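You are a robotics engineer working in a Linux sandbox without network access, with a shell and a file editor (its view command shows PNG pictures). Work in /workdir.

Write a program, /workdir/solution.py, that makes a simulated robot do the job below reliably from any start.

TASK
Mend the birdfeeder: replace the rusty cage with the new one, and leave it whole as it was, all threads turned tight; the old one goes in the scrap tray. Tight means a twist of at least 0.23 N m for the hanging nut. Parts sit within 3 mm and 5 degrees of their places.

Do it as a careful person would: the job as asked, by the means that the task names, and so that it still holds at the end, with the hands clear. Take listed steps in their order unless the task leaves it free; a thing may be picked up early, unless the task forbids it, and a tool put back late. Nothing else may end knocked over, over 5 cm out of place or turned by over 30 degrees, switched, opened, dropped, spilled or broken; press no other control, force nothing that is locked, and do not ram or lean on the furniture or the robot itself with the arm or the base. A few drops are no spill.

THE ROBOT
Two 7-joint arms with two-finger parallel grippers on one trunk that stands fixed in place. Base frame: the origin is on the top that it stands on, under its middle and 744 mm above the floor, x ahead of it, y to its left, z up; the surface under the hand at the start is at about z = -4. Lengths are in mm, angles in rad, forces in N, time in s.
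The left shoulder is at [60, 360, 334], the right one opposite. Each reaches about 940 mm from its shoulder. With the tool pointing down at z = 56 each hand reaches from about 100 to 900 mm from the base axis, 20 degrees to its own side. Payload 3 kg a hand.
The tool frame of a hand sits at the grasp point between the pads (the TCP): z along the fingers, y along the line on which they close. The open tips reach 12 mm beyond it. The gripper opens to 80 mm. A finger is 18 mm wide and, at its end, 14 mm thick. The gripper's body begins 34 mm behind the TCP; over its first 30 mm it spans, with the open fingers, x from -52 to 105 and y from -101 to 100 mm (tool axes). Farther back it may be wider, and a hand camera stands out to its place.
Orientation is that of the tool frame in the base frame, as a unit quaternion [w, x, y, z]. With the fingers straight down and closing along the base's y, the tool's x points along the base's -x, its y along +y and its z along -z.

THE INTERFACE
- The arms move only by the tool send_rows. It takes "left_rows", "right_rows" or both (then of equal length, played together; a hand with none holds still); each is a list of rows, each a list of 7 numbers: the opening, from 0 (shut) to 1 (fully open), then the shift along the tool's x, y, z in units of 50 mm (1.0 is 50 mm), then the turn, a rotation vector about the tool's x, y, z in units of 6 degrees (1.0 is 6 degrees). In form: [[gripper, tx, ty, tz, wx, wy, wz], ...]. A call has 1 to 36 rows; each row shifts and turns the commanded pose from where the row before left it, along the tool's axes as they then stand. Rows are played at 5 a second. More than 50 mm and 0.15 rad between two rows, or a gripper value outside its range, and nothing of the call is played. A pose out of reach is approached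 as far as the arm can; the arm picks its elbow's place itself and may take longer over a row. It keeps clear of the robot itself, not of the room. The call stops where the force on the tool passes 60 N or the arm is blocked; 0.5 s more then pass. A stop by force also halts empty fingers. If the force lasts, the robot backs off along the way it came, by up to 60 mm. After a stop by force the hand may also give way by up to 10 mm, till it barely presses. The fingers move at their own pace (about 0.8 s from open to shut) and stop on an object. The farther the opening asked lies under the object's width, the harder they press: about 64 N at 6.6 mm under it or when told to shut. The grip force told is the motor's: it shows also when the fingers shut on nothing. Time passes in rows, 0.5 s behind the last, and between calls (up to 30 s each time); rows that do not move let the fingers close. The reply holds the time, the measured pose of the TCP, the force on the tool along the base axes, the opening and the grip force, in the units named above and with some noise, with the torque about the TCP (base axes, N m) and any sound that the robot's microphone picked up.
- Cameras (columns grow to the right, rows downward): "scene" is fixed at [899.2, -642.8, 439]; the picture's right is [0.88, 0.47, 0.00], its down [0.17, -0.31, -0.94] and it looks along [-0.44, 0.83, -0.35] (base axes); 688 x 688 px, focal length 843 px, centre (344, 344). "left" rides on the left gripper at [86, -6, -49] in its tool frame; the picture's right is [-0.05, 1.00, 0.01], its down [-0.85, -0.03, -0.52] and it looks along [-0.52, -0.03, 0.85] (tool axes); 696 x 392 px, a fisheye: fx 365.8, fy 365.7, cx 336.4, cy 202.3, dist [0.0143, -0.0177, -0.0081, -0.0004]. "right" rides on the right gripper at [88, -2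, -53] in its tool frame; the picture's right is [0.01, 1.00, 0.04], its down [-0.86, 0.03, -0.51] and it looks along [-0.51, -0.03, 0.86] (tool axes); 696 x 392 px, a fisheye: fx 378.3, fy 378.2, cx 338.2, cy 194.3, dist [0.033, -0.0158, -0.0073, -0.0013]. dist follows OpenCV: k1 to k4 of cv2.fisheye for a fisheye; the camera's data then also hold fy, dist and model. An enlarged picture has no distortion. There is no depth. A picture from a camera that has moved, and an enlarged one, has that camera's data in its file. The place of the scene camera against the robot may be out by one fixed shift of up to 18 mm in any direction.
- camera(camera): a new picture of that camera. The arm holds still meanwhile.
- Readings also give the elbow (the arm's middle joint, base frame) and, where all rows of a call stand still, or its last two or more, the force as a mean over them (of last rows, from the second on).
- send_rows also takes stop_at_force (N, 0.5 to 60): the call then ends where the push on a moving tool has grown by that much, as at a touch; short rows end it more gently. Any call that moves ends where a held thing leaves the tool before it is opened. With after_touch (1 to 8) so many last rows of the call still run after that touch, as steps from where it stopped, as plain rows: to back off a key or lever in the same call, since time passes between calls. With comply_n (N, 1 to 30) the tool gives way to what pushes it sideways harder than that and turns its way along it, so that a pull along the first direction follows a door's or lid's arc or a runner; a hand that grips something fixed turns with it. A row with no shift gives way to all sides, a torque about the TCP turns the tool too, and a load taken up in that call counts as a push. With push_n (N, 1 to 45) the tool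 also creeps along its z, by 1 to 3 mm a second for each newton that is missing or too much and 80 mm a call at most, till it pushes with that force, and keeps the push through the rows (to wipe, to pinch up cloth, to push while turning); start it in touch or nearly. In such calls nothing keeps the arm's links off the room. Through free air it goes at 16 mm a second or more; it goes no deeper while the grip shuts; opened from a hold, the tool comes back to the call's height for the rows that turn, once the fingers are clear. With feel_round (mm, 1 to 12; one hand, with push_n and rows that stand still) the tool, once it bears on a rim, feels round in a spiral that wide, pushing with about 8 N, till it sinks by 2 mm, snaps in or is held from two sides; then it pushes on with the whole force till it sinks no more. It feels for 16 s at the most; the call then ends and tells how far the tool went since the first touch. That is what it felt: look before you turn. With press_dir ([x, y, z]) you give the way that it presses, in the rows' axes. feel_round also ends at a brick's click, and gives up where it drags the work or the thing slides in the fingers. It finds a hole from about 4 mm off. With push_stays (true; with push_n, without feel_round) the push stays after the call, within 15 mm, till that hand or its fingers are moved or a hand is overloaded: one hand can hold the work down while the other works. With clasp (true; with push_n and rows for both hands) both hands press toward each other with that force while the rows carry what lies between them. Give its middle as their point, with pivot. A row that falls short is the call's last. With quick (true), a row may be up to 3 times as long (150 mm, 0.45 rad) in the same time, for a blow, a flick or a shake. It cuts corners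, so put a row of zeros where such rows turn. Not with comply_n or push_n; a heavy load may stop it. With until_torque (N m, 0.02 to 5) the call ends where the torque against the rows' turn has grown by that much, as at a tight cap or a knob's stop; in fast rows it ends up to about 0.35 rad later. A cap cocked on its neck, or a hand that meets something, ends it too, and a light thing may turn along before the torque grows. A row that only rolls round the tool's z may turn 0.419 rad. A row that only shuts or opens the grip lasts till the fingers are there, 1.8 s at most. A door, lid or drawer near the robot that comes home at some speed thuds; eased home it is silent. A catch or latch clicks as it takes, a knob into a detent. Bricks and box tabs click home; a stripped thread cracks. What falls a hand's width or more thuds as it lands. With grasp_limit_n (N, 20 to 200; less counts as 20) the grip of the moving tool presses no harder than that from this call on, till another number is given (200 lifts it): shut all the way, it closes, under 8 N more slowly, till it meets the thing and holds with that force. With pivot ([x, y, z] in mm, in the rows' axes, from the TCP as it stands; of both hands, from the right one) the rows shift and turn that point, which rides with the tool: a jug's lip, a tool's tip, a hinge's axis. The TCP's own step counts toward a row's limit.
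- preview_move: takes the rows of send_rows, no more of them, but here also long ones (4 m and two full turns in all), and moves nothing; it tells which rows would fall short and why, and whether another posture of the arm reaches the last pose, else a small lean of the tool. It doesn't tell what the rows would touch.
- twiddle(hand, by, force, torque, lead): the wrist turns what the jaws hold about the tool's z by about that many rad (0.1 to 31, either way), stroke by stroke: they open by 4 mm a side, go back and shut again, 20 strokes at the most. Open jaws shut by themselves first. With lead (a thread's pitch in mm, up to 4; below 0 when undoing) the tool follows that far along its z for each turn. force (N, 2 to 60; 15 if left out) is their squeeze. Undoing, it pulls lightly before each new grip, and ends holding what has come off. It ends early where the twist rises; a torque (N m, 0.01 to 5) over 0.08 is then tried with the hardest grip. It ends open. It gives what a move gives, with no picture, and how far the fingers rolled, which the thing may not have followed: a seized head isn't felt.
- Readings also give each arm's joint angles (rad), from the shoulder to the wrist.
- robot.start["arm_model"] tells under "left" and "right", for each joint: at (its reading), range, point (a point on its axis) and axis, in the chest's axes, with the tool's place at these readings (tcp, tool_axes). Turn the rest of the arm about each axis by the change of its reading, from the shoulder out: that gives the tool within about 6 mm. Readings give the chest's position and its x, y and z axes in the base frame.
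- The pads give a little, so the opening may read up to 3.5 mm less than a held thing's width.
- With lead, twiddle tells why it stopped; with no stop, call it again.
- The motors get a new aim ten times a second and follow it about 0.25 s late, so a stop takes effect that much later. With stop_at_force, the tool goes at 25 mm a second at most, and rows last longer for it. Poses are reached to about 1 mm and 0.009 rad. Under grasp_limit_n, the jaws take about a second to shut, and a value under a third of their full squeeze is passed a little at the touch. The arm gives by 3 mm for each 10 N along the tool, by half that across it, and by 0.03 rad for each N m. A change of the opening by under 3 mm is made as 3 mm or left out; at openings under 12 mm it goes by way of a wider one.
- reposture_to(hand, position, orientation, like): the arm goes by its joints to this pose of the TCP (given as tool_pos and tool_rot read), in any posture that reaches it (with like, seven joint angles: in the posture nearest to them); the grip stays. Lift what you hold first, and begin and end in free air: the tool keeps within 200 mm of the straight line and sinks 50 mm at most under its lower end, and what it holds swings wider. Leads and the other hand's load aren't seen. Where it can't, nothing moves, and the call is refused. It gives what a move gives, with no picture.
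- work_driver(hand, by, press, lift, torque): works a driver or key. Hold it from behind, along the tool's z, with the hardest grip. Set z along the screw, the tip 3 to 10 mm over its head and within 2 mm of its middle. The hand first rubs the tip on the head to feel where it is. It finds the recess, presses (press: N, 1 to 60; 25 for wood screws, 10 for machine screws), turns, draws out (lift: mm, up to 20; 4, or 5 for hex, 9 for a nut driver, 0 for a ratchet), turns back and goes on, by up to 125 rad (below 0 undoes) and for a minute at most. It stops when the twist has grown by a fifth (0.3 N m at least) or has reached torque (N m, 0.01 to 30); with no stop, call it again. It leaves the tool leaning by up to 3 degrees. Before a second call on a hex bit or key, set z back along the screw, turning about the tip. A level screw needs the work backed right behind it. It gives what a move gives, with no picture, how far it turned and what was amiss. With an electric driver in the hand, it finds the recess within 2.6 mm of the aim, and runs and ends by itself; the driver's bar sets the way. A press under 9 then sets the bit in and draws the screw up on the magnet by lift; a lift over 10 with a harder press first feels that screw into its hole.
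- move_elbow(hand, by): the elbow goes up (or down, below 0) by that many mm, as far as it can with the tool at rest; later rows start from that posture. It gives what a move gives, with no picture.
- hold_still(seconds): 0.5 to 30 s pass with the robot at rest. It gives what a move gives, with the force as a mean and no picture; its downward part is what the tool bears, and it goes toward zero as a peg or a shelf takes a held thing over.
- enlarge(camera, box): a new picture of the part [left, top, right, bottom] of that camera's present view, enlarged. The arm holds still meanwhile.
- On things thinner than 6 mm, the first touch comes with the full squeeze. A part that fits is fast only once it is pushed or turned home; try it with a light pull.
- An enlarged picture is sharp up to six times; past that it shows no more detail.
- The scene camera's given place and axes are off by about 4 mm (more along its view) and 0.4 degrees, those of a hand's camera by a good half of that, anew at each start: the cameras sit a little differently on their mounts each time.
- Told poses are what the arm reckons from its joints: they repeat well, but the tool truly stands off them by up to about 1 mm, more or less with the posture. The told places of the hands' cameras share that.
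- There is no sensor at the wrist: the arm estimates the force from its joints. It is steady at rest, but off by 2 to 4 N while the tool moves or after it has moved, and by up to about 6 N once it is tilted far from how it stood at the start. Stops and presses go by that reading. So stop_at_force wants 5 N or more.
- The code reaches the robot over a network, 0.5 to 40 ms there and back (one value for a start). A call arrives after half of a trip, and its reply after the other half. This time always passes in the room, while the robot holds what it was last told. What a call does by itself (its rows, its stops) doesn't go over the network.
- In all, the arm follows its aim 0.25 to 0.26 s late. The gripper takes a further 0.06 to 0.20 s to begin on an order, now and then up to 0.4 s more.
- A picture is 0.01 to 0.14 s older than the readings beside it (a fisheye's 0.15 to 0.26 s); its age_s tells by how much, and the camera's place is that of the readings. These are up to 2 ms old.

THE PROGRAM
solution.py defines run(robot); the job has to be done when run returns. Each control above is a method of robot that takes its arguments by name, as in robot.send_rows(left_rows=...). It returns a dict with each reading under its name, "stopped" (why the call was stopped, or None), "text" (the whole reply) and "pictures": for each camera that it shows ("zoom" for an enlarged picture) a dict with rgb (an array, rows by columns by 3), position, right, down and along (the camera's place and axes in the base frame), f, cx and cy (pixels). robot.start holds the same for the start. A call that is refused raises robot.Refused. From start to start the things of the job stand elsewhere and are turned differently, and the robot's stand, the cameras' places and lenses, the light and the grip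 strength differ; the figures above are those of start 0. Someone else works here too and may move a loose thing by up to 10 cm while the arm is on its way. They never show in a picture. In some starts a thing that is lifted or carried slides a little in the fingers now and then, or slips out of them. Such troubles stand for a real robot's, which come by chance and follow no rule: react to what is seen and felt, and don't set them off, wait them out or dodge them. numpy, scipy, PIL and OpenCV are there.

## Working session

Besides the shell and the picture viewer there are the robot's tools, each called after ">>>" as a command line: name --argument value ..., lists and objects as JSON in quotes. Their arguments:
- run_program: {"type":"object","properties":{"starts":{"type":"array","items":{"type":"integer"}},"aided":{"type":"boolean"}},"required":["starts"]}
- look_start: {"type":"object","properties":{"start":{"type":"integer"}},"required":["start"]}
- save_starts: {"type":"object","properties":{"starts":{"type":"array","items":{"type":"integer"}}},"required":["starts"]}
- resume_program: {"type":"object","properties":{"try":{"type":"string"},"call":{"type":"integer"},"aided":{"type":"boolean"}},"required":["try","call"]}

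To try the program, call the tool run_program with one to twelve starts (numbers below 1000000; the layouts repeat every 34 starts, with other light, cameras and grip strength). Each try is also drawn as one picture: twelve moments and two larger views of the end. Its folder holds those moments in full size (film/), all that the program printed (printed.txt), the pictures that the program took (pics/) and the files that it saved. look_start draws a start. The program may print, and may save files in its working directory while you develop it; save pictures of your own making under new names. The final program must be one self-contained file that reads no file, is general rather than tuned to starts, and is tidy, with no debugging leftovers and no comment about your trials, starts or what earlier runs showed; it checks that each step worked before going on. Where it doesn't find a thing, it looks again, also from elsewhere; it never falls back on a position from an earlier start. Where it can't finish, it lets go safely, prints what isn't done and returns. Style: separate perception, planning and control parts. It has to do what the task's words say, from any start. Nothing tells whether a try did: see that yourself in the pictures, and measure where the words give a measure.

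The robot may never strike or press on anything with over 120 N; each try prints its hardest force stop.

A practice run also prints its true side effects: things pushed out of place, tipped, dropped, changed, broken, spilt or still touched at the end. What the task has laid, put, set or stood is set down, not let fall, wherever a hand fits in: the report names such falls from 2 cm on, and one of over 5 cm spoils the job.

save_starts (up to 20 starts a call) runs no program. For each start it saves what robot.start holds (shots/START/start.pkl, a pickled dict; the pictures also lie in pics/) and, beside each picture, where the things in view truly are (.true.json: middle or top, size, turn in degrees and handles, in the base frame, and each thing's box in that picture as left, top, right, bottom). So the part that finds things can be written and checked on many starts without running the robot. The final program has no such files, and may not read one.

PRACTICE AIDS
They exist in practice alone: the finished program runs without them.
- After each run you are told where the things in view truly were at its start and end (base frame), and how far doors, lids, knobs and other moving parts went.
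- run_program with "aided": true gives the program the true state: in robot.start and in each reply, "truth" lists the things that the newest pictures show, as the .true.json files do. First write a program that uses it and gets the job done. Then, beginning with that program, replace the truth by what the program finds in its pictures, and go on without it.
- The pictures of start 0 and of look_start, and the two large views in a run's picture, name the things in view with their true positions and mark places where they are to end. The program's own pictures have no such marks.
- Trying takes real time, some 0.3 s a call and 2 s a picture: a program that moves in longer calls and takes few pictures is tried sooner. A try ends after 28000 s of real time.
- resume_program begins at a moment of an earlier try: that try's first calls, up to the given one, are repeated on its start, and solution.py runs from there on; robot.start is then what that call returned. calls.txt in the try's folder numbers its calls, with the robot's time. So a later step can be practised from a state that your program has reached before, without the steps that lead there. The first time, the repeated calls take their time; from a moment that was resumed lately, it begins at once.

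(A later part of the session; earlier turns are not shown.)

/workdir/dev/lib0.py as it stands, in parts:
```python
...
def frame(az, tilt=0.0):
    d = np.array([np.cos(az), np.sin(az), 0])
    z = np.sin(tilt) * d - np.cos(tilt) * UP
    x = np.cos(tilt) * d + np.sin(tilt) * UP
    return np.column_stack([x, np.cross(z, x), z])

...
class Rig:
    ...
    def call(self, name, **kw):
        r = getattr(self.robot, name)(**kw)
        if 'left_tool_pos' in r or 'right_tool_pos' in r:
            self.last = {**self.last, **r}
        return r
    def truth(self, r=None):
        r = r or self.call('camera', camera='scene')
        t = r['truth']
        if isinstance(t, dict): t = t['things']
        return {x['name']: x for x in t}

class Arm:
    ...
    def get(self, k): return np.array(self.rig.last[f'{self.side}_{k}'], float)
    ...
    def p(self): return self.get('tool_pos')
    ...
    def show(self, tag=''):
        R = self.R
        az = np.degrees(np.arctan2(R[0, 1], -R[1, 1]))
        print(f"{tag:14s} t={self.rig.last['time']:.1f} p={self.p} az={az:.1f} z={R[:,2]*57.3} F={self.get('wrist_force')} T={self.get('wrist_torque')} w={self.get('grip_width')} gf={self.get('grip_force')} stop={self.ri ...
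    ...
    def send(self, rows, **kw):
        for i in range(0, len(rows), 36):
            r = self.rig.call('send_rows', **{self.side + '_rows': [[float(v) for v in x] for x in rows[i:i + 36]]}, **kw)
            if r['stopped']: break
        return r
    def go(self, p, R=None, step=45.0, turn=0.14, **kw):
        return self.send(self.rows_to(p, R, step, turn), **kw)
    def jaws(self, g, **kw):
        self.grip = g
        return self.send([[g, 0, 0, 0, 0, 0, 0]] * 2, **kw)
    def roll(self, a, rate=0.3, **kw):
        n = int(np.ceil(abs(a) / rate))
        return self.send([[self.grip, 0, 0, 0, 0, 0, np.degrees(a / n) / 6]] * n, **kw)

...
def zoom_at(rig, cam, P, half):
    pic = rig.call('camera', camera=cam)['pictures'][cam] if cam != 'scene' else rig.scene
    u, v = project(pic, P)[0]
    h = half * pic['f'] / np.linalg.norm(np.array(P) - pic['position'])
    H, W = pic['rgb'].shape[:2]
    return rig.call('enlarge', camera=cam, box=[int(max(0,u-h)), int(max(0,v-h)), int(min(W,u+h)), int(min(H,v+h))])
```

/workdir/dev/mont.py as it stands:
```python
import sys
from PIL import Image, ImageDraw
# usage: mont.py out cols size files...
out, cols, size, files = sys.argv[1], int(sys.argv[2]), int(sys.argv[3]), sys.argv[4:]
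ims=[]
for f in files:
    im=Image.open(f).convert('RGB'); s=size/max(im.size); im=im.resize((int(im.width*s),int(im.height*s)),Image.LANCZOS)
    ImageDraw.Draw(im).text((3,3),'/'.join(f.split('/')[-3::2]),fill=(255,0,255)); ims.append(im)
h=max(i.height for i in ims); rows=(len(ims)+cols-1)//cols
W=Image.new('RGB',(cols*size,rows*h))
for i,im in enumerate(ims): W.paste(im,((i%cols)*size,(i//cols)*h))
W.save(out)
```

View /workdir/dev/a.png

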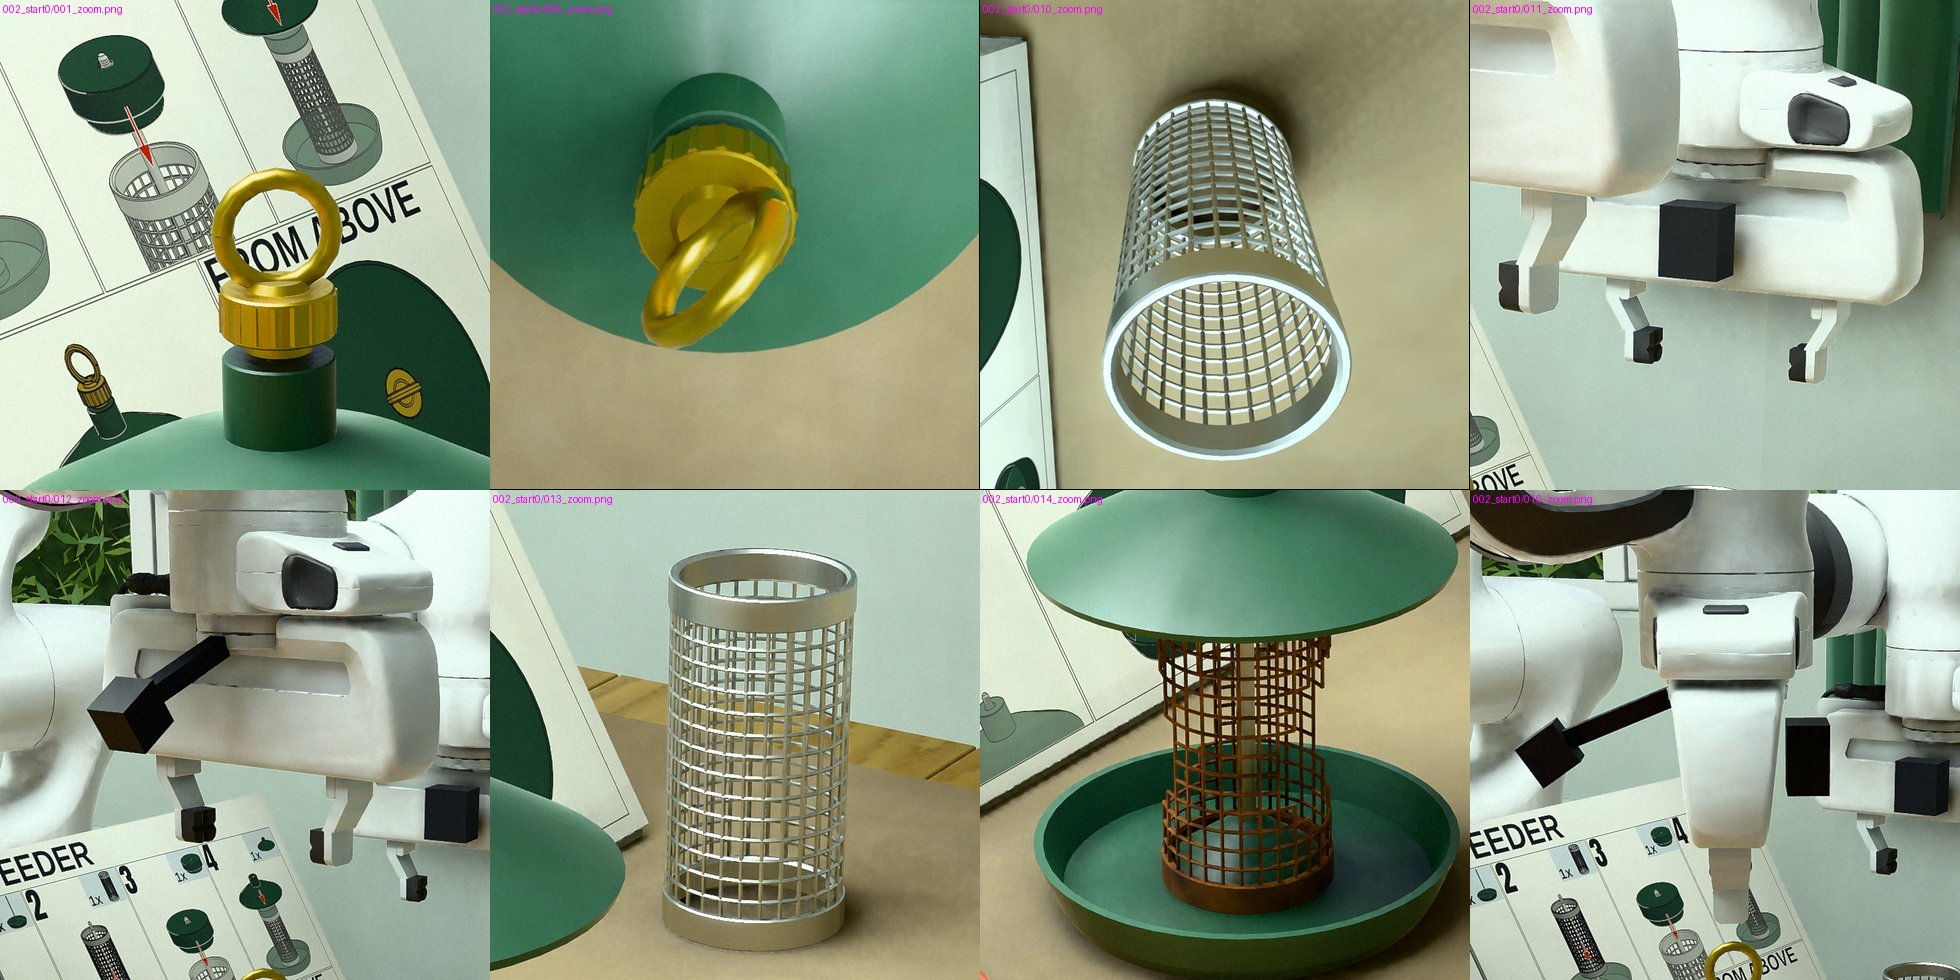

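```bash
cd /workdir; cat > dev/e2.py <<'EOF'

def tr(rig, names=('hanging nut','feeder base','green hood'), r=None):
    T = rig.truth(r)
    print('     ', ' | '.join(f"{n}: {T[n]['centre']} y{T[n]['yaw']} t{T[n]['tilt']} {T[n]['foot_top_z']}" for n in names if n in T))
    return T
def run(robot):
    rig = Rig(robot); L, A = Arm(rig, 'left'), Arm(rig, 'right')
    rig.scene = robot.start['pictures']['scene']
    T = rig.truth(robot.start)
    N = T['hanging nut']; c = np.array(N['centre'])
    top = N['foot_top_z'][1]
    az = np.radians((N['yaw'] - 120) % 180 + 120)
    L.go([480, 420, 400])
    A.go([c[0], c[1], top + 60], frame(az)); A.show('above')
    A.jaws(0.6)
    A.go([c[0], c[1], top - 29], frame(az), step=15); A.show('down')
    zoom_at(rig, 'scene', c, 60)
    r = A.jaws(0); A.show('shut'); tr(rig)
    zoom_at(rig, 'scene', c, 60)
    for i in range(4):
        r = A.roll(-0.08, 0.04); A.show('roll'); tr(rig)
    r = A.send([[0,0,0,0,0,0,0]]*3, push_n=20); A.show('push'); print(r['text'][-300:]); tr(rig)
    for i in range(3):
        r = A.roll(-0.15, 0.05, push_n=20); A.show('rollp'); tr(rig)
    A.go(A.p + [0,0,0.1]); A.show('relax')
    for i in range(8):
        r = rig.call('twiddle', hand='right', by=-6.28, force=20, lead=-1.25); A.show('tw'); print([l for l in r['text'].split('\n') if not l.startswith(('left_','right_','chest'))]); tr(rig)
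        zoom_at(rig, 'scene', c, 60)
        if A.get('grip_force') > 5: break
EOF
cat dev/lib0.py dev/e2.py > solution.py
```

```text
(no output)
```

>>> run_program --starts '[1]' --aided true

```text
start 1: the program ran to its end; ended at 276 s after 49 calls; force stops 0; side effects: the hand isn't clear of feeder roof; picture: runs/003_start1/film.png
truly, at the start (base frame, mm): feeder base middle [540.0, 56.0, 95.0], turned 136.0 degrees; new cage middle [531.0, 272.0, 65.0], turned -44.0 degrees; green hood middle [540.0, 56.0, 150.0], turned 136.0 degrees; hanging nut middle [540.0, 56.0, 196.0], turned 136.0 degrees; rusty cage middle [540.0, 56.0, 70.0], turned 136.0 degrees; feeder scrap top [418.0, -176.0, 12.0], turned 6.0 degrees; bird feeder leaflet middle [263.0, 176.0, 135.0], turned 93.0 degrees; scrap tray middle [418.0, -176.0, 22.0], turned 6.0 degrees; cork project board middle [414.0, 69.0, 3.0], turned 93.0 degrees
truly, at the end (base frame, mm): feeder base middle [540.0, 53.0, 95.0], turned 179.0 degrees; new cage middle [531.0, 272.0, 65.0], turned -44.0 degrees; green hood middle [540.0, 53.0, 150.0], turned 177.0 degrees; hanging nut middle [540.0, 53.0, 203.0], turned -180.0 degrees; rusty cage middle [539.0, 54.0, 70.0], turned 179.0 degrees; feeder scrap top [418.0, -176.0, 12.0], turned 6.0 degrees; cork project board middle [414.0, 69.0, 3.0], turned 93.0 degrees; bird feeder leaflet middle [263.0, 176.0, 135.0], turned 93.0 degrees; scrap tray middle [418.0, -176.0, 22.0], turned 6.0 degrees
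d: -6.283', 'strokes: 3']
      hanging nut: [539.0, 55.0, 198.0] y-180.0 t0 [175.0, 221.0] | feeder base: [539.0, 55.0, 95.0] y162.0 t0 [8.0, 183.0] | green hood: [539.0, 55.0, 150.0] y162.0 t0 [127.0, 173.0]
tw             t=109.0 p=[539.5  54.8 194.1] az=0.5 z=[  0.01  -1.26 -57.29] F=[ 0.4 -0.2 -0.6] T=[-0.06  0.09  0.  ] w=41.6 gf=0.0 stop=None
['time: 109.0', 'fingers rolled: -6.283', 'strokes: 3']
      hanging nut: [540.0, 54.0, 199.0] y-179.0 t0 [176.0, 222.0] | feeder base: [540.0, 54.0, 95.0] y167.0 t0 [8.0, 183.0] | green hood: [540.0, 54.0, 150.0] y167.0 t0 [127.0, 173.0]
tw             t=141.5 p=[539.9  53.9 194.9] az=0.2 z=[  0.46  -1.26 -57.28] F=[ 0.8 -0.8  0.3] T=[-0.03  0.11  0.01] w=41.6 gf=0.0 stop=None
['time: 141.5', 'fingers rolled: -6.283', 'strokes: 3']
      hanging nut: [540.0, 53.0, 200.0] y-179.0 t0 [177.0, 223.0] | feeder base: [540.0, 53.0, 95.0] y174.0 t0 [8.0, 183.0] | green hood: [540.0, 53.0, 150.0] y174.0 t0 [127.0, 173.0]
tw             t=173.9 p=[539.6  54.6 196.2] az=-0.1 z=[  0.8   -1.03 -57.29] F=[0.8 0.  0.8] T=[-0.01  0.18  0.1 ] w=41.6 gf=0.1 stop=None
['time: 173.9', 'fingers rolled: -6.283', 'strokes: 3']
      hanging nut: [539.0, 54.0, 201.0] y-179.0 t0 [178.0, 224.0] | feeder base: [539.0, 54.0, 95.0] y177.0 t0 [8.0, 183.0] | green hood: [539.0, 54.0, 150.0] y177.0 t0 [127.0, 173.0]
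tw             t=207.7 p=[538.8  52.6 197.1] az=-0.0 z=[  1.15  -0.11 -57.29] F=[ 2.1 -0.4  0.8] T=[0.14 0.22 0.05] w=41.6 gf=0.0 stop=None
['time: 207.7', 'fingers rolled: -6.283', 'strokes: 3']
      hanging nut: [540.0, 52.0, 202.0] y-178.0 t0 [179.0, 225.0] | feeder base: [540.0, 52.0, 95.0] y-179.0 t0 [8.0, 183.0] | green hood: [540.0, 52.0, 150.0] y-179.0 t0 [127.0, 173.0]
tw             t=241.4 p=[538.   53.1 199. ] az=0.0 z=[  1.37   0.69 -57.28] F=[ 0.4 -1.1  0.8] T=[0.02 0.   0.1 ] w=41.6 gf=0.0 stop=None
['time: 241.4', 'fingers rolled: -6.283', 'strokes: 3']
      hanging nut: [540.0, 53.0, 203.0] y-178.0 t0 [180.0, 226.0] | feeder base: [540.0, 53.0, 95.0] y-178.0 t0 [8.0, 183.0] | green hood: [540.0, 53.0, 150.0] y-178.0 t0 [127.0, 173.0]
tw             t=275.8 p=[536.8  53.7 199.5] az=-0.6 z=[  1.38   0.91 -57.28] F=[ 0.8  0.7 -0.2] T=[-0.04 -0.03 -0.07] w=41.6 gf=0.1 stop=None
['time: 275.8', 'fingers rolled: -6.283', 'strokes: 3']
      hanging nut: [540.0, 53.0, 203.0] y-180.0 t0 [180.0, 226.0] | feeder base: [540.0, 53.0, 95.0] y179.0 t0 [8.0, 183.0] | green hood: [540.0, 53.0, 150.0] y177.0 t0 [127.0, 173.0]
```

```bash
cd /workdir; d=$(ls -d runs/* | tail -1); cat $d/printed.txt; python3 dev/mont.py dev/a.png 5 300 $d/pics/*zoom.png
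```

```text
above          t=4.2 p=[540.4  55.8 279. ] az=135.8 z=[  0.11  -0.04 -57.3 ] F=[-0.4 -0.3 -0.6] T=[-0.11 -0.11  0.09] w=80.0 gf=0.0 stop=None
down           t=7.3 p=[539.6  55.5 190. ] az=136.0 z=[  0.11  -0.04 -57.3 ] F=[ 0.   0.  -0.3] T=[ 0.1  -0.02  0.09] w=48.0 gf=0.0 stop=None
shut           t=8.7 p=[539.6  55.5 190.2] az=136.0 z=[ -0.04  -0.11 -57.3 ] F=[-0.4  0.3  0.3] T=[-0.02 -0.1   0.08] w=26.3 gf=32.7 stop=None
      hanging nut: [540.0, 55.0, 196.0] y136.0 t0 [173.0, 219.0] | feeder base: [540.0, 55.0, 95.0] y136.0 t0 [8.0, 183.0] | green hood: [540.0, 55.0, 150.0] y136.0 t0 [127.0, 173.0]
roll           t=9.7 p=[539.4  55.7 190.2] az=140.6 z=[ -0.04  -0.11 -57.3 ] F=[0.4 0.3 0.6] T=[-0.04 -0.03  0.  ] w=26.3 gf=33.4 stop=None
      hanging nut: [540.0, 55.0, 196.0] y141.0 t0 [173.0, 219.0] | feeder base: [540.0, 55.0, 95.0] y141.0 t0 [8.0, 183.0] | green hood: [540.0, 55.0, 150.0] y141.0 t0 [127.0, 173.0]
roll           t=10.7 p=[539.3  55.6 190.2] az=145.2 z=[  0.08  -0.14 -57.3 ] F=[0.9 0.7 0.7] T=[-0.07  0.15  0.05] w=26.3 gf=33.0 stop=None
      hanging nut: [540.0, 55.0, 196.0] y146.0 t0 [173.0, 219.0] | feeder base: [540.0, 55.0, 95.0] y146.0 t0 [8.0, 183.0] | green hood: [540.0, 55.0, 150.0] y146.0 t0 [127.0, 173.0]
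roll           t=11.7 p=[539.4  55.4 190.2] az=149.9 z=[ -0.14  -0.08 -57.3 ] F=[ 1.  -0.5 -0.3] T=[-0.02  0.13  0.21] w=26.3 gf=32.8 stop=None
      hanging nut: [540.0, 55.0, 196.0] y150.0 t0 [173.0, 219.0] | feeder base: [540.0, 55.0, 95.0] y150.0 t0 [8.0, 183.0] | green hood: [540.0, 55.0, 150.0] y150.0 t0 [127.0, 173.0]
roll           t=12.7 p=[539.8  56.1 190.3] az=154.3 z=[ -0.14  -0.09 -57.3 ] F=[ 1.2  0.1 -0.8] T=[-0.01  0.03  0.08] w=26.3 gf=33.1 stop=None
      hanging nut: [540.0, 56.0, 196.0] y155.0 t0 [173.0, 219.0] | feeder base: [540.0, 56.0, 95.0] y155.0 t0 [8.0, 183.0] | green hood: [540.0, 56.0, 150.0] y155.0 t0 [127.0, 173.0]
push           t=13.9 p=[540.4  56.7 190.1] az=154.5 z=[  0.    0.  -57.3] F=[-3.7 -3.3 19.9] T=[-0.29  0.25  0.05] w=26.3 gf=33.2 stop=None
3
right_grip_force: 33.2
right_joint angles: [0.45, 0.44, 0.288, 1.866, -0.161, 0.86, 1.264]
right_elbow: [235.1, -248.9, 586.0]
right joints allow a turn about the tool's z of: [0.873, -5.411]
chest position: [-0.0, -0.0, 333.9]
chest axes: [[1.0, 0.0, 0.0004], [0.0, 1.0, 0.0], [-0.0004, 0.0, 1.0]]
      hanging nut: [541.0, 56.0, 196.0] y155.0 t0 [173.0, 219.0] | feeder base: [541.0, 56.0, 95.0] y155.0 t0 [8.0, 183.0] | green hood: [541.0, 56.0, 150.0] y155.0 t0 [127.0, 173.0]
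rollp          t=15.1 p=[541.2  57.4 190.4] az=162.3 z=[  0.36   0.06 -57.3 ] F=[-0.2 -2.5 18. ] T=[-0.14  0.16 -0.3 ] w=26.3 gf=33.2 stop=None
      hanging nut: [542.0, 57.0, 196.0] y163.0 t0 [173.0, 219.0] | feeder base: [542.0, 57.0, 95.0] y156.0 t0 [8.0, 183.0] | green hood: [542.0, 57.0, 150.0] y156.0 t0 [127.0, 173.0]
rollp          t=16.3 p=[541.4  57.5 190.4] az=170.9 z=[  0.25   0.21 -57.3 ] F=[-1.5 -1.9 21.8] T=[-0.28  0.01 -0.15] w=26.3 gf=33.3 stop=None
      hanging nut: [542.0, 57.0, 196.0] y171.0 t0 [173.0, 219.0] | feeder base: [542.0, 57.0, 95.0] y156.0 t0 [8.0, 183.0] | green hood: [542.0, 57.0, 150.0] y156.0 t0 [127.0, 173.0]
rollp          t=17.5 p=[541.4  57.6 190.4] az=179.7 z=[  0.23   0.11 -57.3 ] F=[-1.  -3.2 20.9] T=[-0.17  0.   -0.08] w=26.3 gf=33.3 stop=None
      hanging nut: [542.0, 57.0, 196.0] y180.0 t0 [173.0, 219.0] | feeder base: [542.0, 57.0, 95.0] y156.0 t0 [8.0, 183.0] | green hood: [542.0, 57.0, 150.0] y156.0 t0 [127.0, 173.0]
relax          t=18.2 p=[541.4  57.6 190.4] az=-180.0 z=[  0.34   0.11 -57.3 ] F=[ 0.1 -2.2 20.5] T=[-0.11  0.18 -0.1 ] w=26.3 gf=33.0 stop=None
tw             t=41.9 p=[539.4  55.2 191.4] az=0.0 z=[ -0.34  -0.57 -57.3 ] F=[0.4 1.5 0.3] T=[-0.16 -0.02  0.02] w=41.6 gf=0.1 stop=None
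['time: 41.9', 'fingers rolled: -6.283', 'strokes: 3']
      hanging nut: [540.0, 55.0, 197.0] y180.0 t0 [174.0, 220.0] | feeder base: [540.0, 55.0, 95.0] y159.0 t0 [8.0, 183.0] | green hood: [540.0, 55.0, 150.0] y159.0 t0 [127.0, 173.0]
tw             t=76.3 p=[539.9  55.1 192.5] az=0.2 z=[ -0.34  -0.57 -57.3 ] F=[ 0.9 -0.3  0.5] T=[-0.06  0.02  0.04] w=41.6 gf=0.1 stop=None
['time: 76.3', 'fingers rolled: -6.283', 'strokes: 3']
      hanging nut: [539.0, 55.0, 198.0] y-180.0 t0 [175.0, 221.0] | feeder base: [539.0, 55.0, 95.0] y162.0 t0 [8.0, 183.0] | green hood: [539.0, 55.0, 150.0] y162.0 t0 [127.0, 173.0]
tw             t=109.0 p=[539.5  54.8 194.1] az=0.5 z=[  0.01  -1.26 -57.29] F=[ 0.4 -0.2 -0.6] T=[-0.06  0.09  0.  ] w=41.6 gf=0.0 stop=None
['time: 109.0', 'fingers rolled: -6.283', 'strokes: 3']
      hanging nut: [540.0, 54.0, 199.0] y-179.0 t0 [176.0, 222.0] | feeder base: [540.0, 54.0, 95.0] y167.0 t0 [8.0, 183.0] | green hood: [540.0, 54.0, 150.0] y167.0 t0 [127.0, 173.0]
tw             t=141.5 p=[539.9  53.9 194.9] az=0.2 z=[  0.46  -1.26 -57.28] F=[ 0.8 -0.8  0.3] T=[-0.03  0.11  0.01] w=41.6 gf=0.0 stop=None
['time: 141.5', 'fingers rolled: -6.283', 'strokes: 3']
      hanging nut: [540.0, 53.0, 200.0] y-179.0 t0 [177.0, 223.0] | feeder base: [540.0, 53.0, 95.0] y174.0 t0 [8.0, 183.0] | green hood: [540.0, 53.0, 150.0] y174.0 t0 [127.0, 173.0]
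tw             t=173.9 p=[539.6  54.6 196.2] az=-0.1 z=[  0.8   -1.03 -57.29] F=[0.8 0.  0.8] T=[-0.01  0.18  0.1 ] w=41.6 gf=0.1 stop=None
['time: 173.9', 'fingers rolled: -6.283', 'strokes: 3']
      hanging nut: [539.0, 54.0, 201.0] y-179.0 t0 [178.0, 224.0] | feeder base: [539.0, 54.0, 95.0] y177.0 t0 [8.0, 183.0] | green hood: [539.0, 54.0, 150.0] y177.0 t0 [127.0, 173.0]
tw             t=207.7 p=[538.8  52.6 197.1] az=-0.0 z=[  1.15  -0.11 -57.29] F=[ 2.1 -0.4  0.8] T=[0.14 0.22 0.05] w=41.6 gf=0.0 stop=None
['time: 207.7', 'fingers rolled: -6.283', 'strokes: 3']
      hanging nut: [540.0, 52.0, 202.0] y-178.0 t0 [179.0, 225.0] | feeder base: [540.0, 52.0, 95.0] y-179.0 t0 [8.0, 183.0] | green hood: [540.0, 52.0, 150.0] y-179.0 t0 [127.0, 173.0]
tw             t=241.4 p=[538.   53.1 199. ] az=0.0 z=[  1.37   0.69 -57.28] F=[ 0.4 -1.1  0.8] T=[0.02 0.   0.1 ] w=41.6 gf=0.0 stop=None
['time: 241.4', 'fingers rolled: -6.283', 'strokes: 3']
      hanging nut: [540.0, 53.0, 203.0] y-178.0 t0 [180.0, 226.0] | feeder base: [540.0, 53.0, 95.0] y-178.0 t0 [8.0, 183.0] | green hood: [540.0, 53.0, 150.0] y-178.0 t0 [127.0, 173.0]
tw             t=275.8 p=[536.8  53.7 199.5] az=-0.6 z=[  1.38   0.91 -57.28] F=[ 0.8  0.7 -0.2] T=[-0.04 -0.03 -0.07] w=41.6 gf=0.1 stop=None
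['time: 275.8', 'fingers rolled: -6.283', 'strokes: 3']
      hanging nut: [540.0, 53.0, 203.0] y-180.0 t0 [180.0, 226.0] | feeder base: [540.0, 53.0, 95.0] y179.0 t0 [8.0, 183.0] | green hood: [540.0, 53.0, 150.0] y177.0 t0 [127.0, 173.0]
```

View /workdir/dev/a.png

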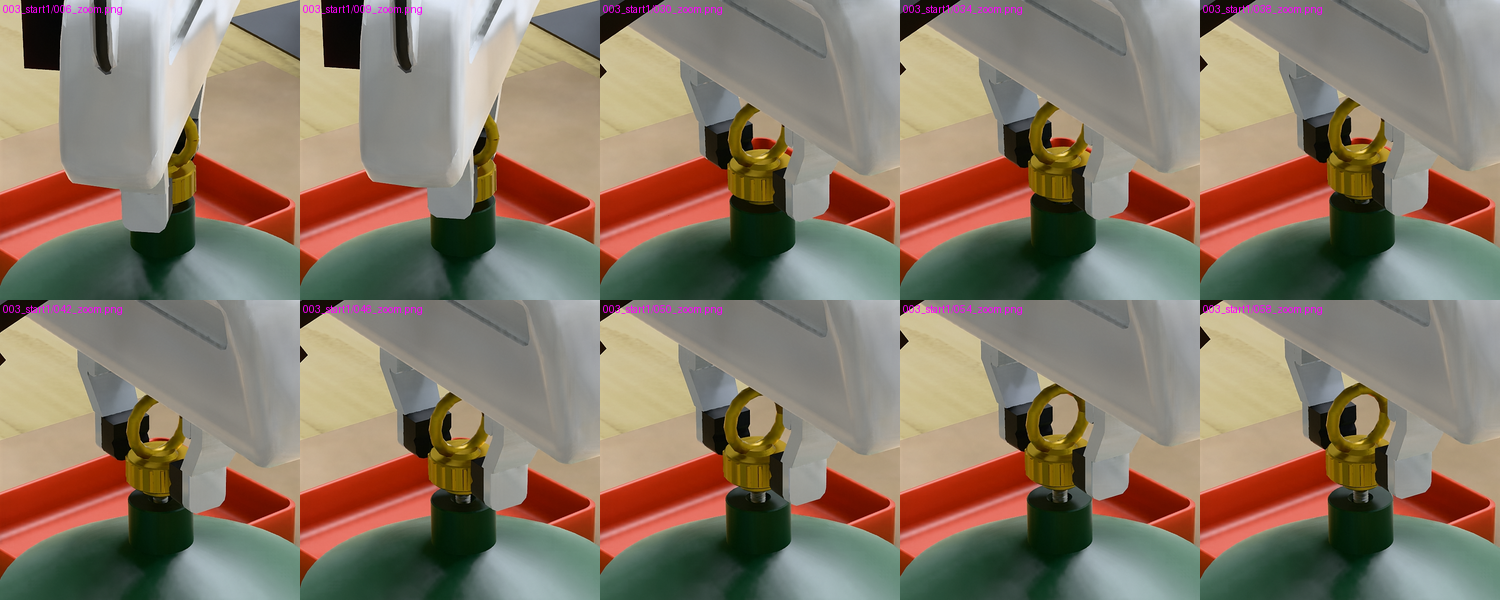

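```bash
cd /workdir; cat >> dev/lib0.py <<'EOF'

import builtins
def print(*a, **k):
    with open('log.txt', 'a') as f: builtins.print(*a, **k, file=f)
def tr(rig, names=('hanging nut','feeder base','green hood'), r=None):
    T = rig.truth(r)
    print('     ', ' | '.join(f"{n}: {T[n]['centre']} y{T[n]['yaw']} t{T[n]['tilt']} {T[n]['foot_top_z']}" for n in (names or T) if n in T and 'centre' in T[n]))
    return T
def extra(r): print('     ', [l for l in r['text'].split('\n') if not l.startswith(('left','right','chest','time'))])
def row(g, d=(0,0,0), a=0.0): return [g, d[0]/50, d[1]/50, d[2]/50, 0, 0, np.degrees(a)/6]
EOF
cat > dev/e3.py <<'EOF'

def run(robot):
    rig = Rig(robot); L, A = Arm(rig, 'left'), Arm(rig, 'right')
    rig.scene = robot.start['pictures']['scene']
    T = rig.truth(robot.start)
    N = T['hanging nut']; c = np.array(N['centre'])
    top = N['foot_top_z'][1]; zb = T['feeder base']['foot_top_z'][0]; H = T['green hood']
    az = np.radians((N['yaw'] - 110) % 180 + 110)
    L.go([480, 420, 400])
    A.go([c[0], c[1], top + 60], frame(az)); A.show('above')
    A.jaws(0.6)
    A.go([c[0], c[1], top - 29], frame(az), step=15); A.show('down')
    for i in range(16):
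        d = 6 if i == 0 else 2
        rows = [row(0), row(0), row(0, (0,0,d)), row(0)] + [row(0, (0,0,-0.5/8 * (i < 14)), -np.pi/8)]*8 + [row(0, (0,0,-d)), row(0), row(0.55)] + [row(0.55, a=np.pi/8)]*8
        r = A.send(rows); A.show(f'stroke {i}')
        if i % 4 == 3: tr(rig)
    A.jaws(0); A.show('shut')
    A.go(A.p + [0,0,4], step=2); A.show('lift'); tr(rig)
    A.go(A.p + [0,0,20], step=4); A.show('lift'); T = tr(rig)
    zoom_at(rig, 'scene', c, 50)
    zoom_at(rig, 'right', A.p - [0,0,30], 30)
    hang = A.p[2] - T['hanging nut']['foot_top_z'][0]
    A.go([530, -230, A.p[2]], frame(np.pi)); A.go([530, -230, zb + hang + 8]); A.show()
    r = A.go([530, -230, zb + hang - 6], step=1, stop_at_force=5); A.show('set'); extra(r)
    A.jaws(0.6); A.go(A.p + [0,0,220]); tr(rig)
    T = tr(rig); H = T['green hood']; c = np.array(H['centre'])
    A.go([c[0], c[1], 240]); A.go([c[0], c[1], H['foot_top_z'][1] - 5], step=15); A.jaws(0); A.show('hood')
    A.go(A.p + [0,0,80], step=8); A.show('lift'); T = tr(rig, None)
    print(T.keys(), [T[k] for k in T if 'cap' in k or 'lid' in k])
    zoom_at(rig, 'scene', c + [0,0,30], 80)
    hang = A.p[2] - T['green hood']['foot_top_z'][0]
    A.go([580, -105, A.p[2]]); A.go([580, -105, zb + hang + 8], step=25); A.show()
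    r = A.go([580, -105, zb + hang - 6], step=1, stop_at_force=5); A.show('set'); extra(r)
    A.jaws(1); A.go(A.p + [0,0,200]); T = tr(rig, None)
    print(T)
    zoom_at(rig, 'scene', c, 50)
    A.go([c[0], c[1], 220])
    zoom_at(rig, 'right', c, 50)
EOF
cat dev/lib0.py dev/e3.py > solution.py
```

```text
(no output)
```

>>> run_program --starts '[1]' --aided true

```text
start 1: the program ran to its end; ended at 135 s after 55 calls; force stops 0; side effects: none; picture: runs/004_start1/film.png
truly, at the start (base frame, mm): feeder base middle [540.0, 56.0, 95.0], turned 136.0 degrees; new cage middle [531.0, 272.0, 65.0], turned -44.0 degrees; green hood middle [540.0, 56.0, 150.0], turned 136.0 degrees; hanging nut middle [540.0, 56.0, 196.0], turned 136.0 degrees; rusty cage middle [540.0, 56.0, 70.0], turned 136.0 degrees; feeder scrap top [418.0, -176.0, 12.0], turned 6.0 degrees; bird feeder leaflet middle [263.0, 176.0, 135.0], turned 93.0 degrees; scrap tray middle [418.0, -176.0, 22.0], turned 6.0 degrees; cork project board middle [414.0, 69.0, 3.0], turned 93.0 degrees
truly, at the end (base frame, mm): feeder base middle [540.0, 56.0, 95.0], turned -147.0 degrees; new cage middle [531.0, 272.0, 65.0], turned -44.0 degrees; green collar middle [540.0, 56.0, 130.0], turned -147.0 degrees; green hood middle [580.0, -105.0, 31.0], turned -147.0 degrees; hanging nut middle [530.0, -231.0, 30.0], turned 178.0 degrees; rusty cage middle [540.0, 56.0, 70.0], turned -147.0 degrees; feeder scrap top [418.0, -176.0, 12.0], turned 6.0 degrees; cork project board middle [414.0, 69.0, 3.0], turned 93.0 degrees; bird feeder leaflet middle [263.0, 176.0, 135.0], turned 93.0 degrees; scrap tray middle [418.0, -176.0, 22.0], turned 6.0 degrees
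```

```bash
cd /workdir; d=$(ls -d runs/* | tail -1); grep -v "^stroke [0-9] " $d/log.txt | cut -c1-700; tail -1 $d/calls.txt; python3 dev/mont.py dev/a.png 3 600 $d/pics/*zoom.png $(ls $d/pics/*right.png | tail -2 | head -1)
```

```text
above          t=4.2 p=[540.4  55.8 279. ] az=135.8 z=[  0.11  -0.04 -57.3 ] F=[-0.4 -0.3 -0.6] T=[-0.11 -0.11  0.09] w=80.0 gf=0.0 stop=None
down           t=7.3 p=[539.6  55.5 190. ] az=136.0 z=[  0.11  -0.04 -57.3 ] F=[ 0.   0.  -0.3] T=[ 0.1  -0.02  0.09] w=48.0 gf=0.0 stop=None
      hanging nut: [540.0, 56.0, 198.0] y135.0 t0 [175.0, 220.0] | feeder base: [540.0, 56.0, 95.0] y-152.0 t0 [8.0, 183.0] | green hood: [540.0, 56.0, 150.0] y-152.0 t0 [127.0, 173.0]
      hanging nut: [540.0, 56.0, 200.0] y134.0 t0 [177.0, 222.0] | feeder base: [540.0, 56.0, 95.0] y-150.0 t0 [8.0, 183.0] | green hood: [540.0, 56.0, 150.0] y-150.0 t0 [127.0, 173.0]
stroke 10      t=72.1 p=[539.9  55.5 199.4] az=135.6 z=[ -0.17   0.19 -57.3 ] F=[ 1.2 -0.3  0.5] T=[-0.01  0.1   0.07] w=44.3 gf=0.1 stop=None
stroke 11      t=78.0 p=[539.6  55.8 199.7] az=135.6 z=[ -0.17   0.19 -57.3 ] F=[ 0.3  0.3 -0.1] T=[ 0.01  0.03 -0.02] w=44.3 gf=0.0 stop=None
      hanging nut: [540.0, 56.0, 202.0] y134.0 t0 [179.0, 225.0] | feeder base: [540.0, 56.0, 95.0] y-148.0 t0 [8.0, 183.0] | green hood: [540.0, 56.0, 150.0] y-147.0 t0 [127.0, 173.0]
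stroke 12      t=84.0 p=[540.   55.8 201.4] az=136.0 z=[ -0.17   0.19 -57.3 ] F=[ 0.7  0.8 -0.2] T=[-0.11  0.13  0.1 ] w=44.3 gf=0.0 stop=None
stroke 13      t=89.6 p=[539.6  55.6 201.4] az=135.7 z=[ -0.11   0.04 -57.3 ] F=[ 0.   0.4 -0.4] T=[-0.15 -0.03 -0.03] w=44.3 gf=0.0 stop=None
stroke 14      t=95.2 p=[539.6  55.8 201.6] az=135.8 z=[ -0.32   0.13 -57.3 ] F=[0.  0.1 0.3] T=[-0.08 -0.12 -0.05] w=44.1 gf=0.1 stop=None
stroke 15      t=101.1 p=[540.2  55.8 201.8] az=135.8 z=[ -0.42   0.17 -57.3 ] F=[ 0.5 -0.6  0.6] T=[-0.11 -0.01  0.06] w=44.1 gf=0.2 stop=None
      hanging nut: [539.0, 56.0, 203.0] y135.0 t0 [180.0, 226.0] | feeder base: [540.0, 56.0, 95.0] y-147.0 t0 [8.0, 183.0] | green hood: [540.0, 56.0, 150.0] y-147.0 t0 [127.0, 173.0]
shut           t=102.5 p=[540.1  55.8 201.7] az=136.1 z=[ -0.42   0.17 -57.3 ] F=[ 0.2 -0.5  0.5] T=[-0.1   0.01  0.11] w=26.1 gf=32.7 stop=None
lift           t=103.4 p=[539.7  55.7 205.4] az=136.1 z=[ -0.42   0.17 -57.3 ] F=[ 0.2  0.  -0.8] T=[-0.1   0.01 -0.06] w=26.1 gf=33.3 stop=None
      hanging nut: [540.0, 56.0, 207.0] y135.0 t0 [184.0, 229.0] | feeder base: [540.0, 56.0, 95.0] y-147.0 t0 [8.0, 183.0] | green hood: [540.0, 56.0, 150.0] y-147.0 t0 [127.0, 173.0]
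lift           t=105.0 p=[539.7  55.8 225.7] az=136.1 z=[ -0.42   0.17 -57.3 ] F=[ 1.1  0.4 -1. ] T=[-0.06  0.11 -0.12] w=26.0 gf=33.3 stop=None
      hanging nut: [540.0, 56.0, 227.0] y135.0 t0 [204.0, 250.0] | feeder base: [540.0, 56.0, 95.0] y-147.0 t0 [8.0, 183.0] | green hood: [540.0, 56.0, 150.0] y-147.0 t0 [127.0, 173.0]
               t=108.9 p=[ 530.4 -229.2   38.1] az=180.0 z=[  0.34  -0.11 -57.3 ] F=[ 1.  -0.1 -0.8] T=[-0.21  0.11  0.06] w=26.0 gf=32.9 stop=None
set            t=111.7 p=[ 530.3 -230.6   29.4] az=180.0 z=[  0.34  -0.11 -57.3 ] F=[-0.8  0.4 -0.2] T=[-0.01  0.09  0.14] w=26.0 gf=33.1 stop=stopped in row 12 (right hand): the force on the tool changed by as much as was asked; the commanded pose now lies on the row's line, as far along as the tool got
      ["stopped in row 12 (right hand): the force on the tool changed by as much as was asked; the commanded pose now lies on the row's line, as far along as the tool got"]
      hanging nut: [530.0, -231.0, 30.0] y178.0 t0 [8.0, 53.0] | feeder base: [540.0, 56.0, 95.0] y-147.0 t0 [8.0, 183.0] | green hood: [540.0, 56.0, 150.0] y-147.0 t0 [127.0, 173.0]
      hanging nut: [530.0, -231.0, 30.0] y178.0 t0 [8.0, 53.0] | feeder base: [540.0, 56.0, 95.0] y-147.0 t0 [8.0, 183.0] | green hood: [540.0, 56.0, 150.0] y-147.0 t0 [127.0, 173.0]
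hood           t=121.2 p=[539.9  56.7 168.1] az=179.9 z=[  0.23  -0.11 -57.3 ] F=[ 1.3 -0.7 -0.9] T=[ 0.    0.04 -0.01] w=26.3 gf=33.0 stop=None
lift           t=123.8 p=[539.3  56.8 248.8] az=179.9 z=[  0.23  -0.11 -57.3 ] F=[ 0.5 -0.2 -1.6] T=[-0.07  0.11 -0.07] w=26.3 gf=33.0 stop=None
      feeder base: [540.0, 56.0, 95.0] y-147.0 t0 [8.0, 183.0] | new cage: [531.0, 272.0, 65.0] y-44.0 t0 [8.0, 122.0] | green collar: [540.0, 56.0, 130.0] y-147.0 t0 [119.0, 142.0] | green hood: [539.0, 57.0, 231.0] y-147.0 t0 [208.0, 254.0] | hanging nut: [530.0, -231.0, 30.0] y178.0 t0 [8.0, 53.0] | rusty cage: [540.0, 56.0, 70.0] y-147.0 t0 [13.0, 127.0] | cork project board: [414.0, 69.0, 3.0] y93.0 t0 [-1.0, 8.0] | bird feeder leaflet: [263.0, 176.0, 135.0] y93.0 t0 [8.0, 262.0] | scrap tray: [418.0, -176.0, 22.0] y6.0 t0 [8.0, 37.0]
dict_keys(['feeder base', 'new cage', 'green collar', 'green hood', 'hanging nut', 'rusty cage', 'feeder scrap', 'cork project board', 'bird feeder leaflet', 'scrap tray']) []
               t=127.3 p=[ 580.7 -104.6   57.3] az=180.0 z=[  0.46  -0.11 -57.3 ] F=[ 0.4  0.8 -0.3] T=[-0.11 -0.01  0.15] w=26.3 gf=33.2 stop=None
set            t=130.4 p=[ 580.3 -105.    48.6] az=180.0 z=[  0.46  -0.11 -57.3 ] F=[0.5 0.2 0.1] T=[-0.14 -0.03  0.17] w=26.3 gf=33.1 stop=stopped in row 13 (right hand): the force on the tool changed by as much as was asked; the commanded pose now lies on the row's line, as far along as the tool got
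      ["stopped in row 13 (right hand): the force on the tool changed by as much as was asked; the commanded pose now lies on the row's line, as far along as the tool got"]
      feeder base: [540.0, 56.0, 95.0] y-147.0 t0 [8.0, 183.0] | new cage: [531.0, 272.0, 65.0] y-44.0 t0 [8.0, 122.0] | green collar: [540.0, 56.0, 130.0] y-147.0 t0 [119.0, 142.0] | green hood: [580.0, -105.0, 31.0] y-147.0 t0 [8.0, 53.0] | hanging nut: [530.0, -231.0, 30.0] y178.0 t0 [8.0, 53.0] | rusty cage: [540.0, 56.0, 70.0] y-147.0 t0 [13.0, 127.0] | scrap tray: [418.0, -176.0, 22.0] y6.0 t0 [8.0, 37.0] | cork project board: [414.0, 69.0, 3.0] y93.0 t0 [-1.0, 8.0] | bird feeder leaflet: [263.0, 176.0, 135.0] y93.0 t0 [8.0, 262.0]
{'feeder base': {'name': 'feeder base', 'centre': [540.0, 56.0, 95.0], 'size': [144.0, 144.0, 175.0], 'yaw': -147.0, 'tilt': 0, 'foot_top_z': [8.0, 183.0]}, 'new cage': {'name': 'new cage', 'centre': [531.0, 272.0, 65.0], 'size': [58.0, 57.0, 114.0], 'yaw': -44.0, 'tilt': 0, 'foot_top_z': [8.0, 122.0]}, 'green collar': {'name': 'green collar', 'centre': [540.0, 56.0, 130.0], 'size': [59.0, 59.0, 23.0], 'yaw': -147.0, 'tilt': 0, 'foot_top_z': [119.0, 142.0]}, 'green hood': {'name': 'green hood', 'centre': [580.0, -105.0, 31.0], 'size': [139.0, 139.0, 46.0], 'yaw': -147.0, 'tilt': 0, 'foot_top_z': [8.0, 53.0]}, 'hanging nut': {'name': 'hanging nut', 'centre': [530.0, -231.0, 30.0], 'size': [33
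55 135.1 s enlarge
```

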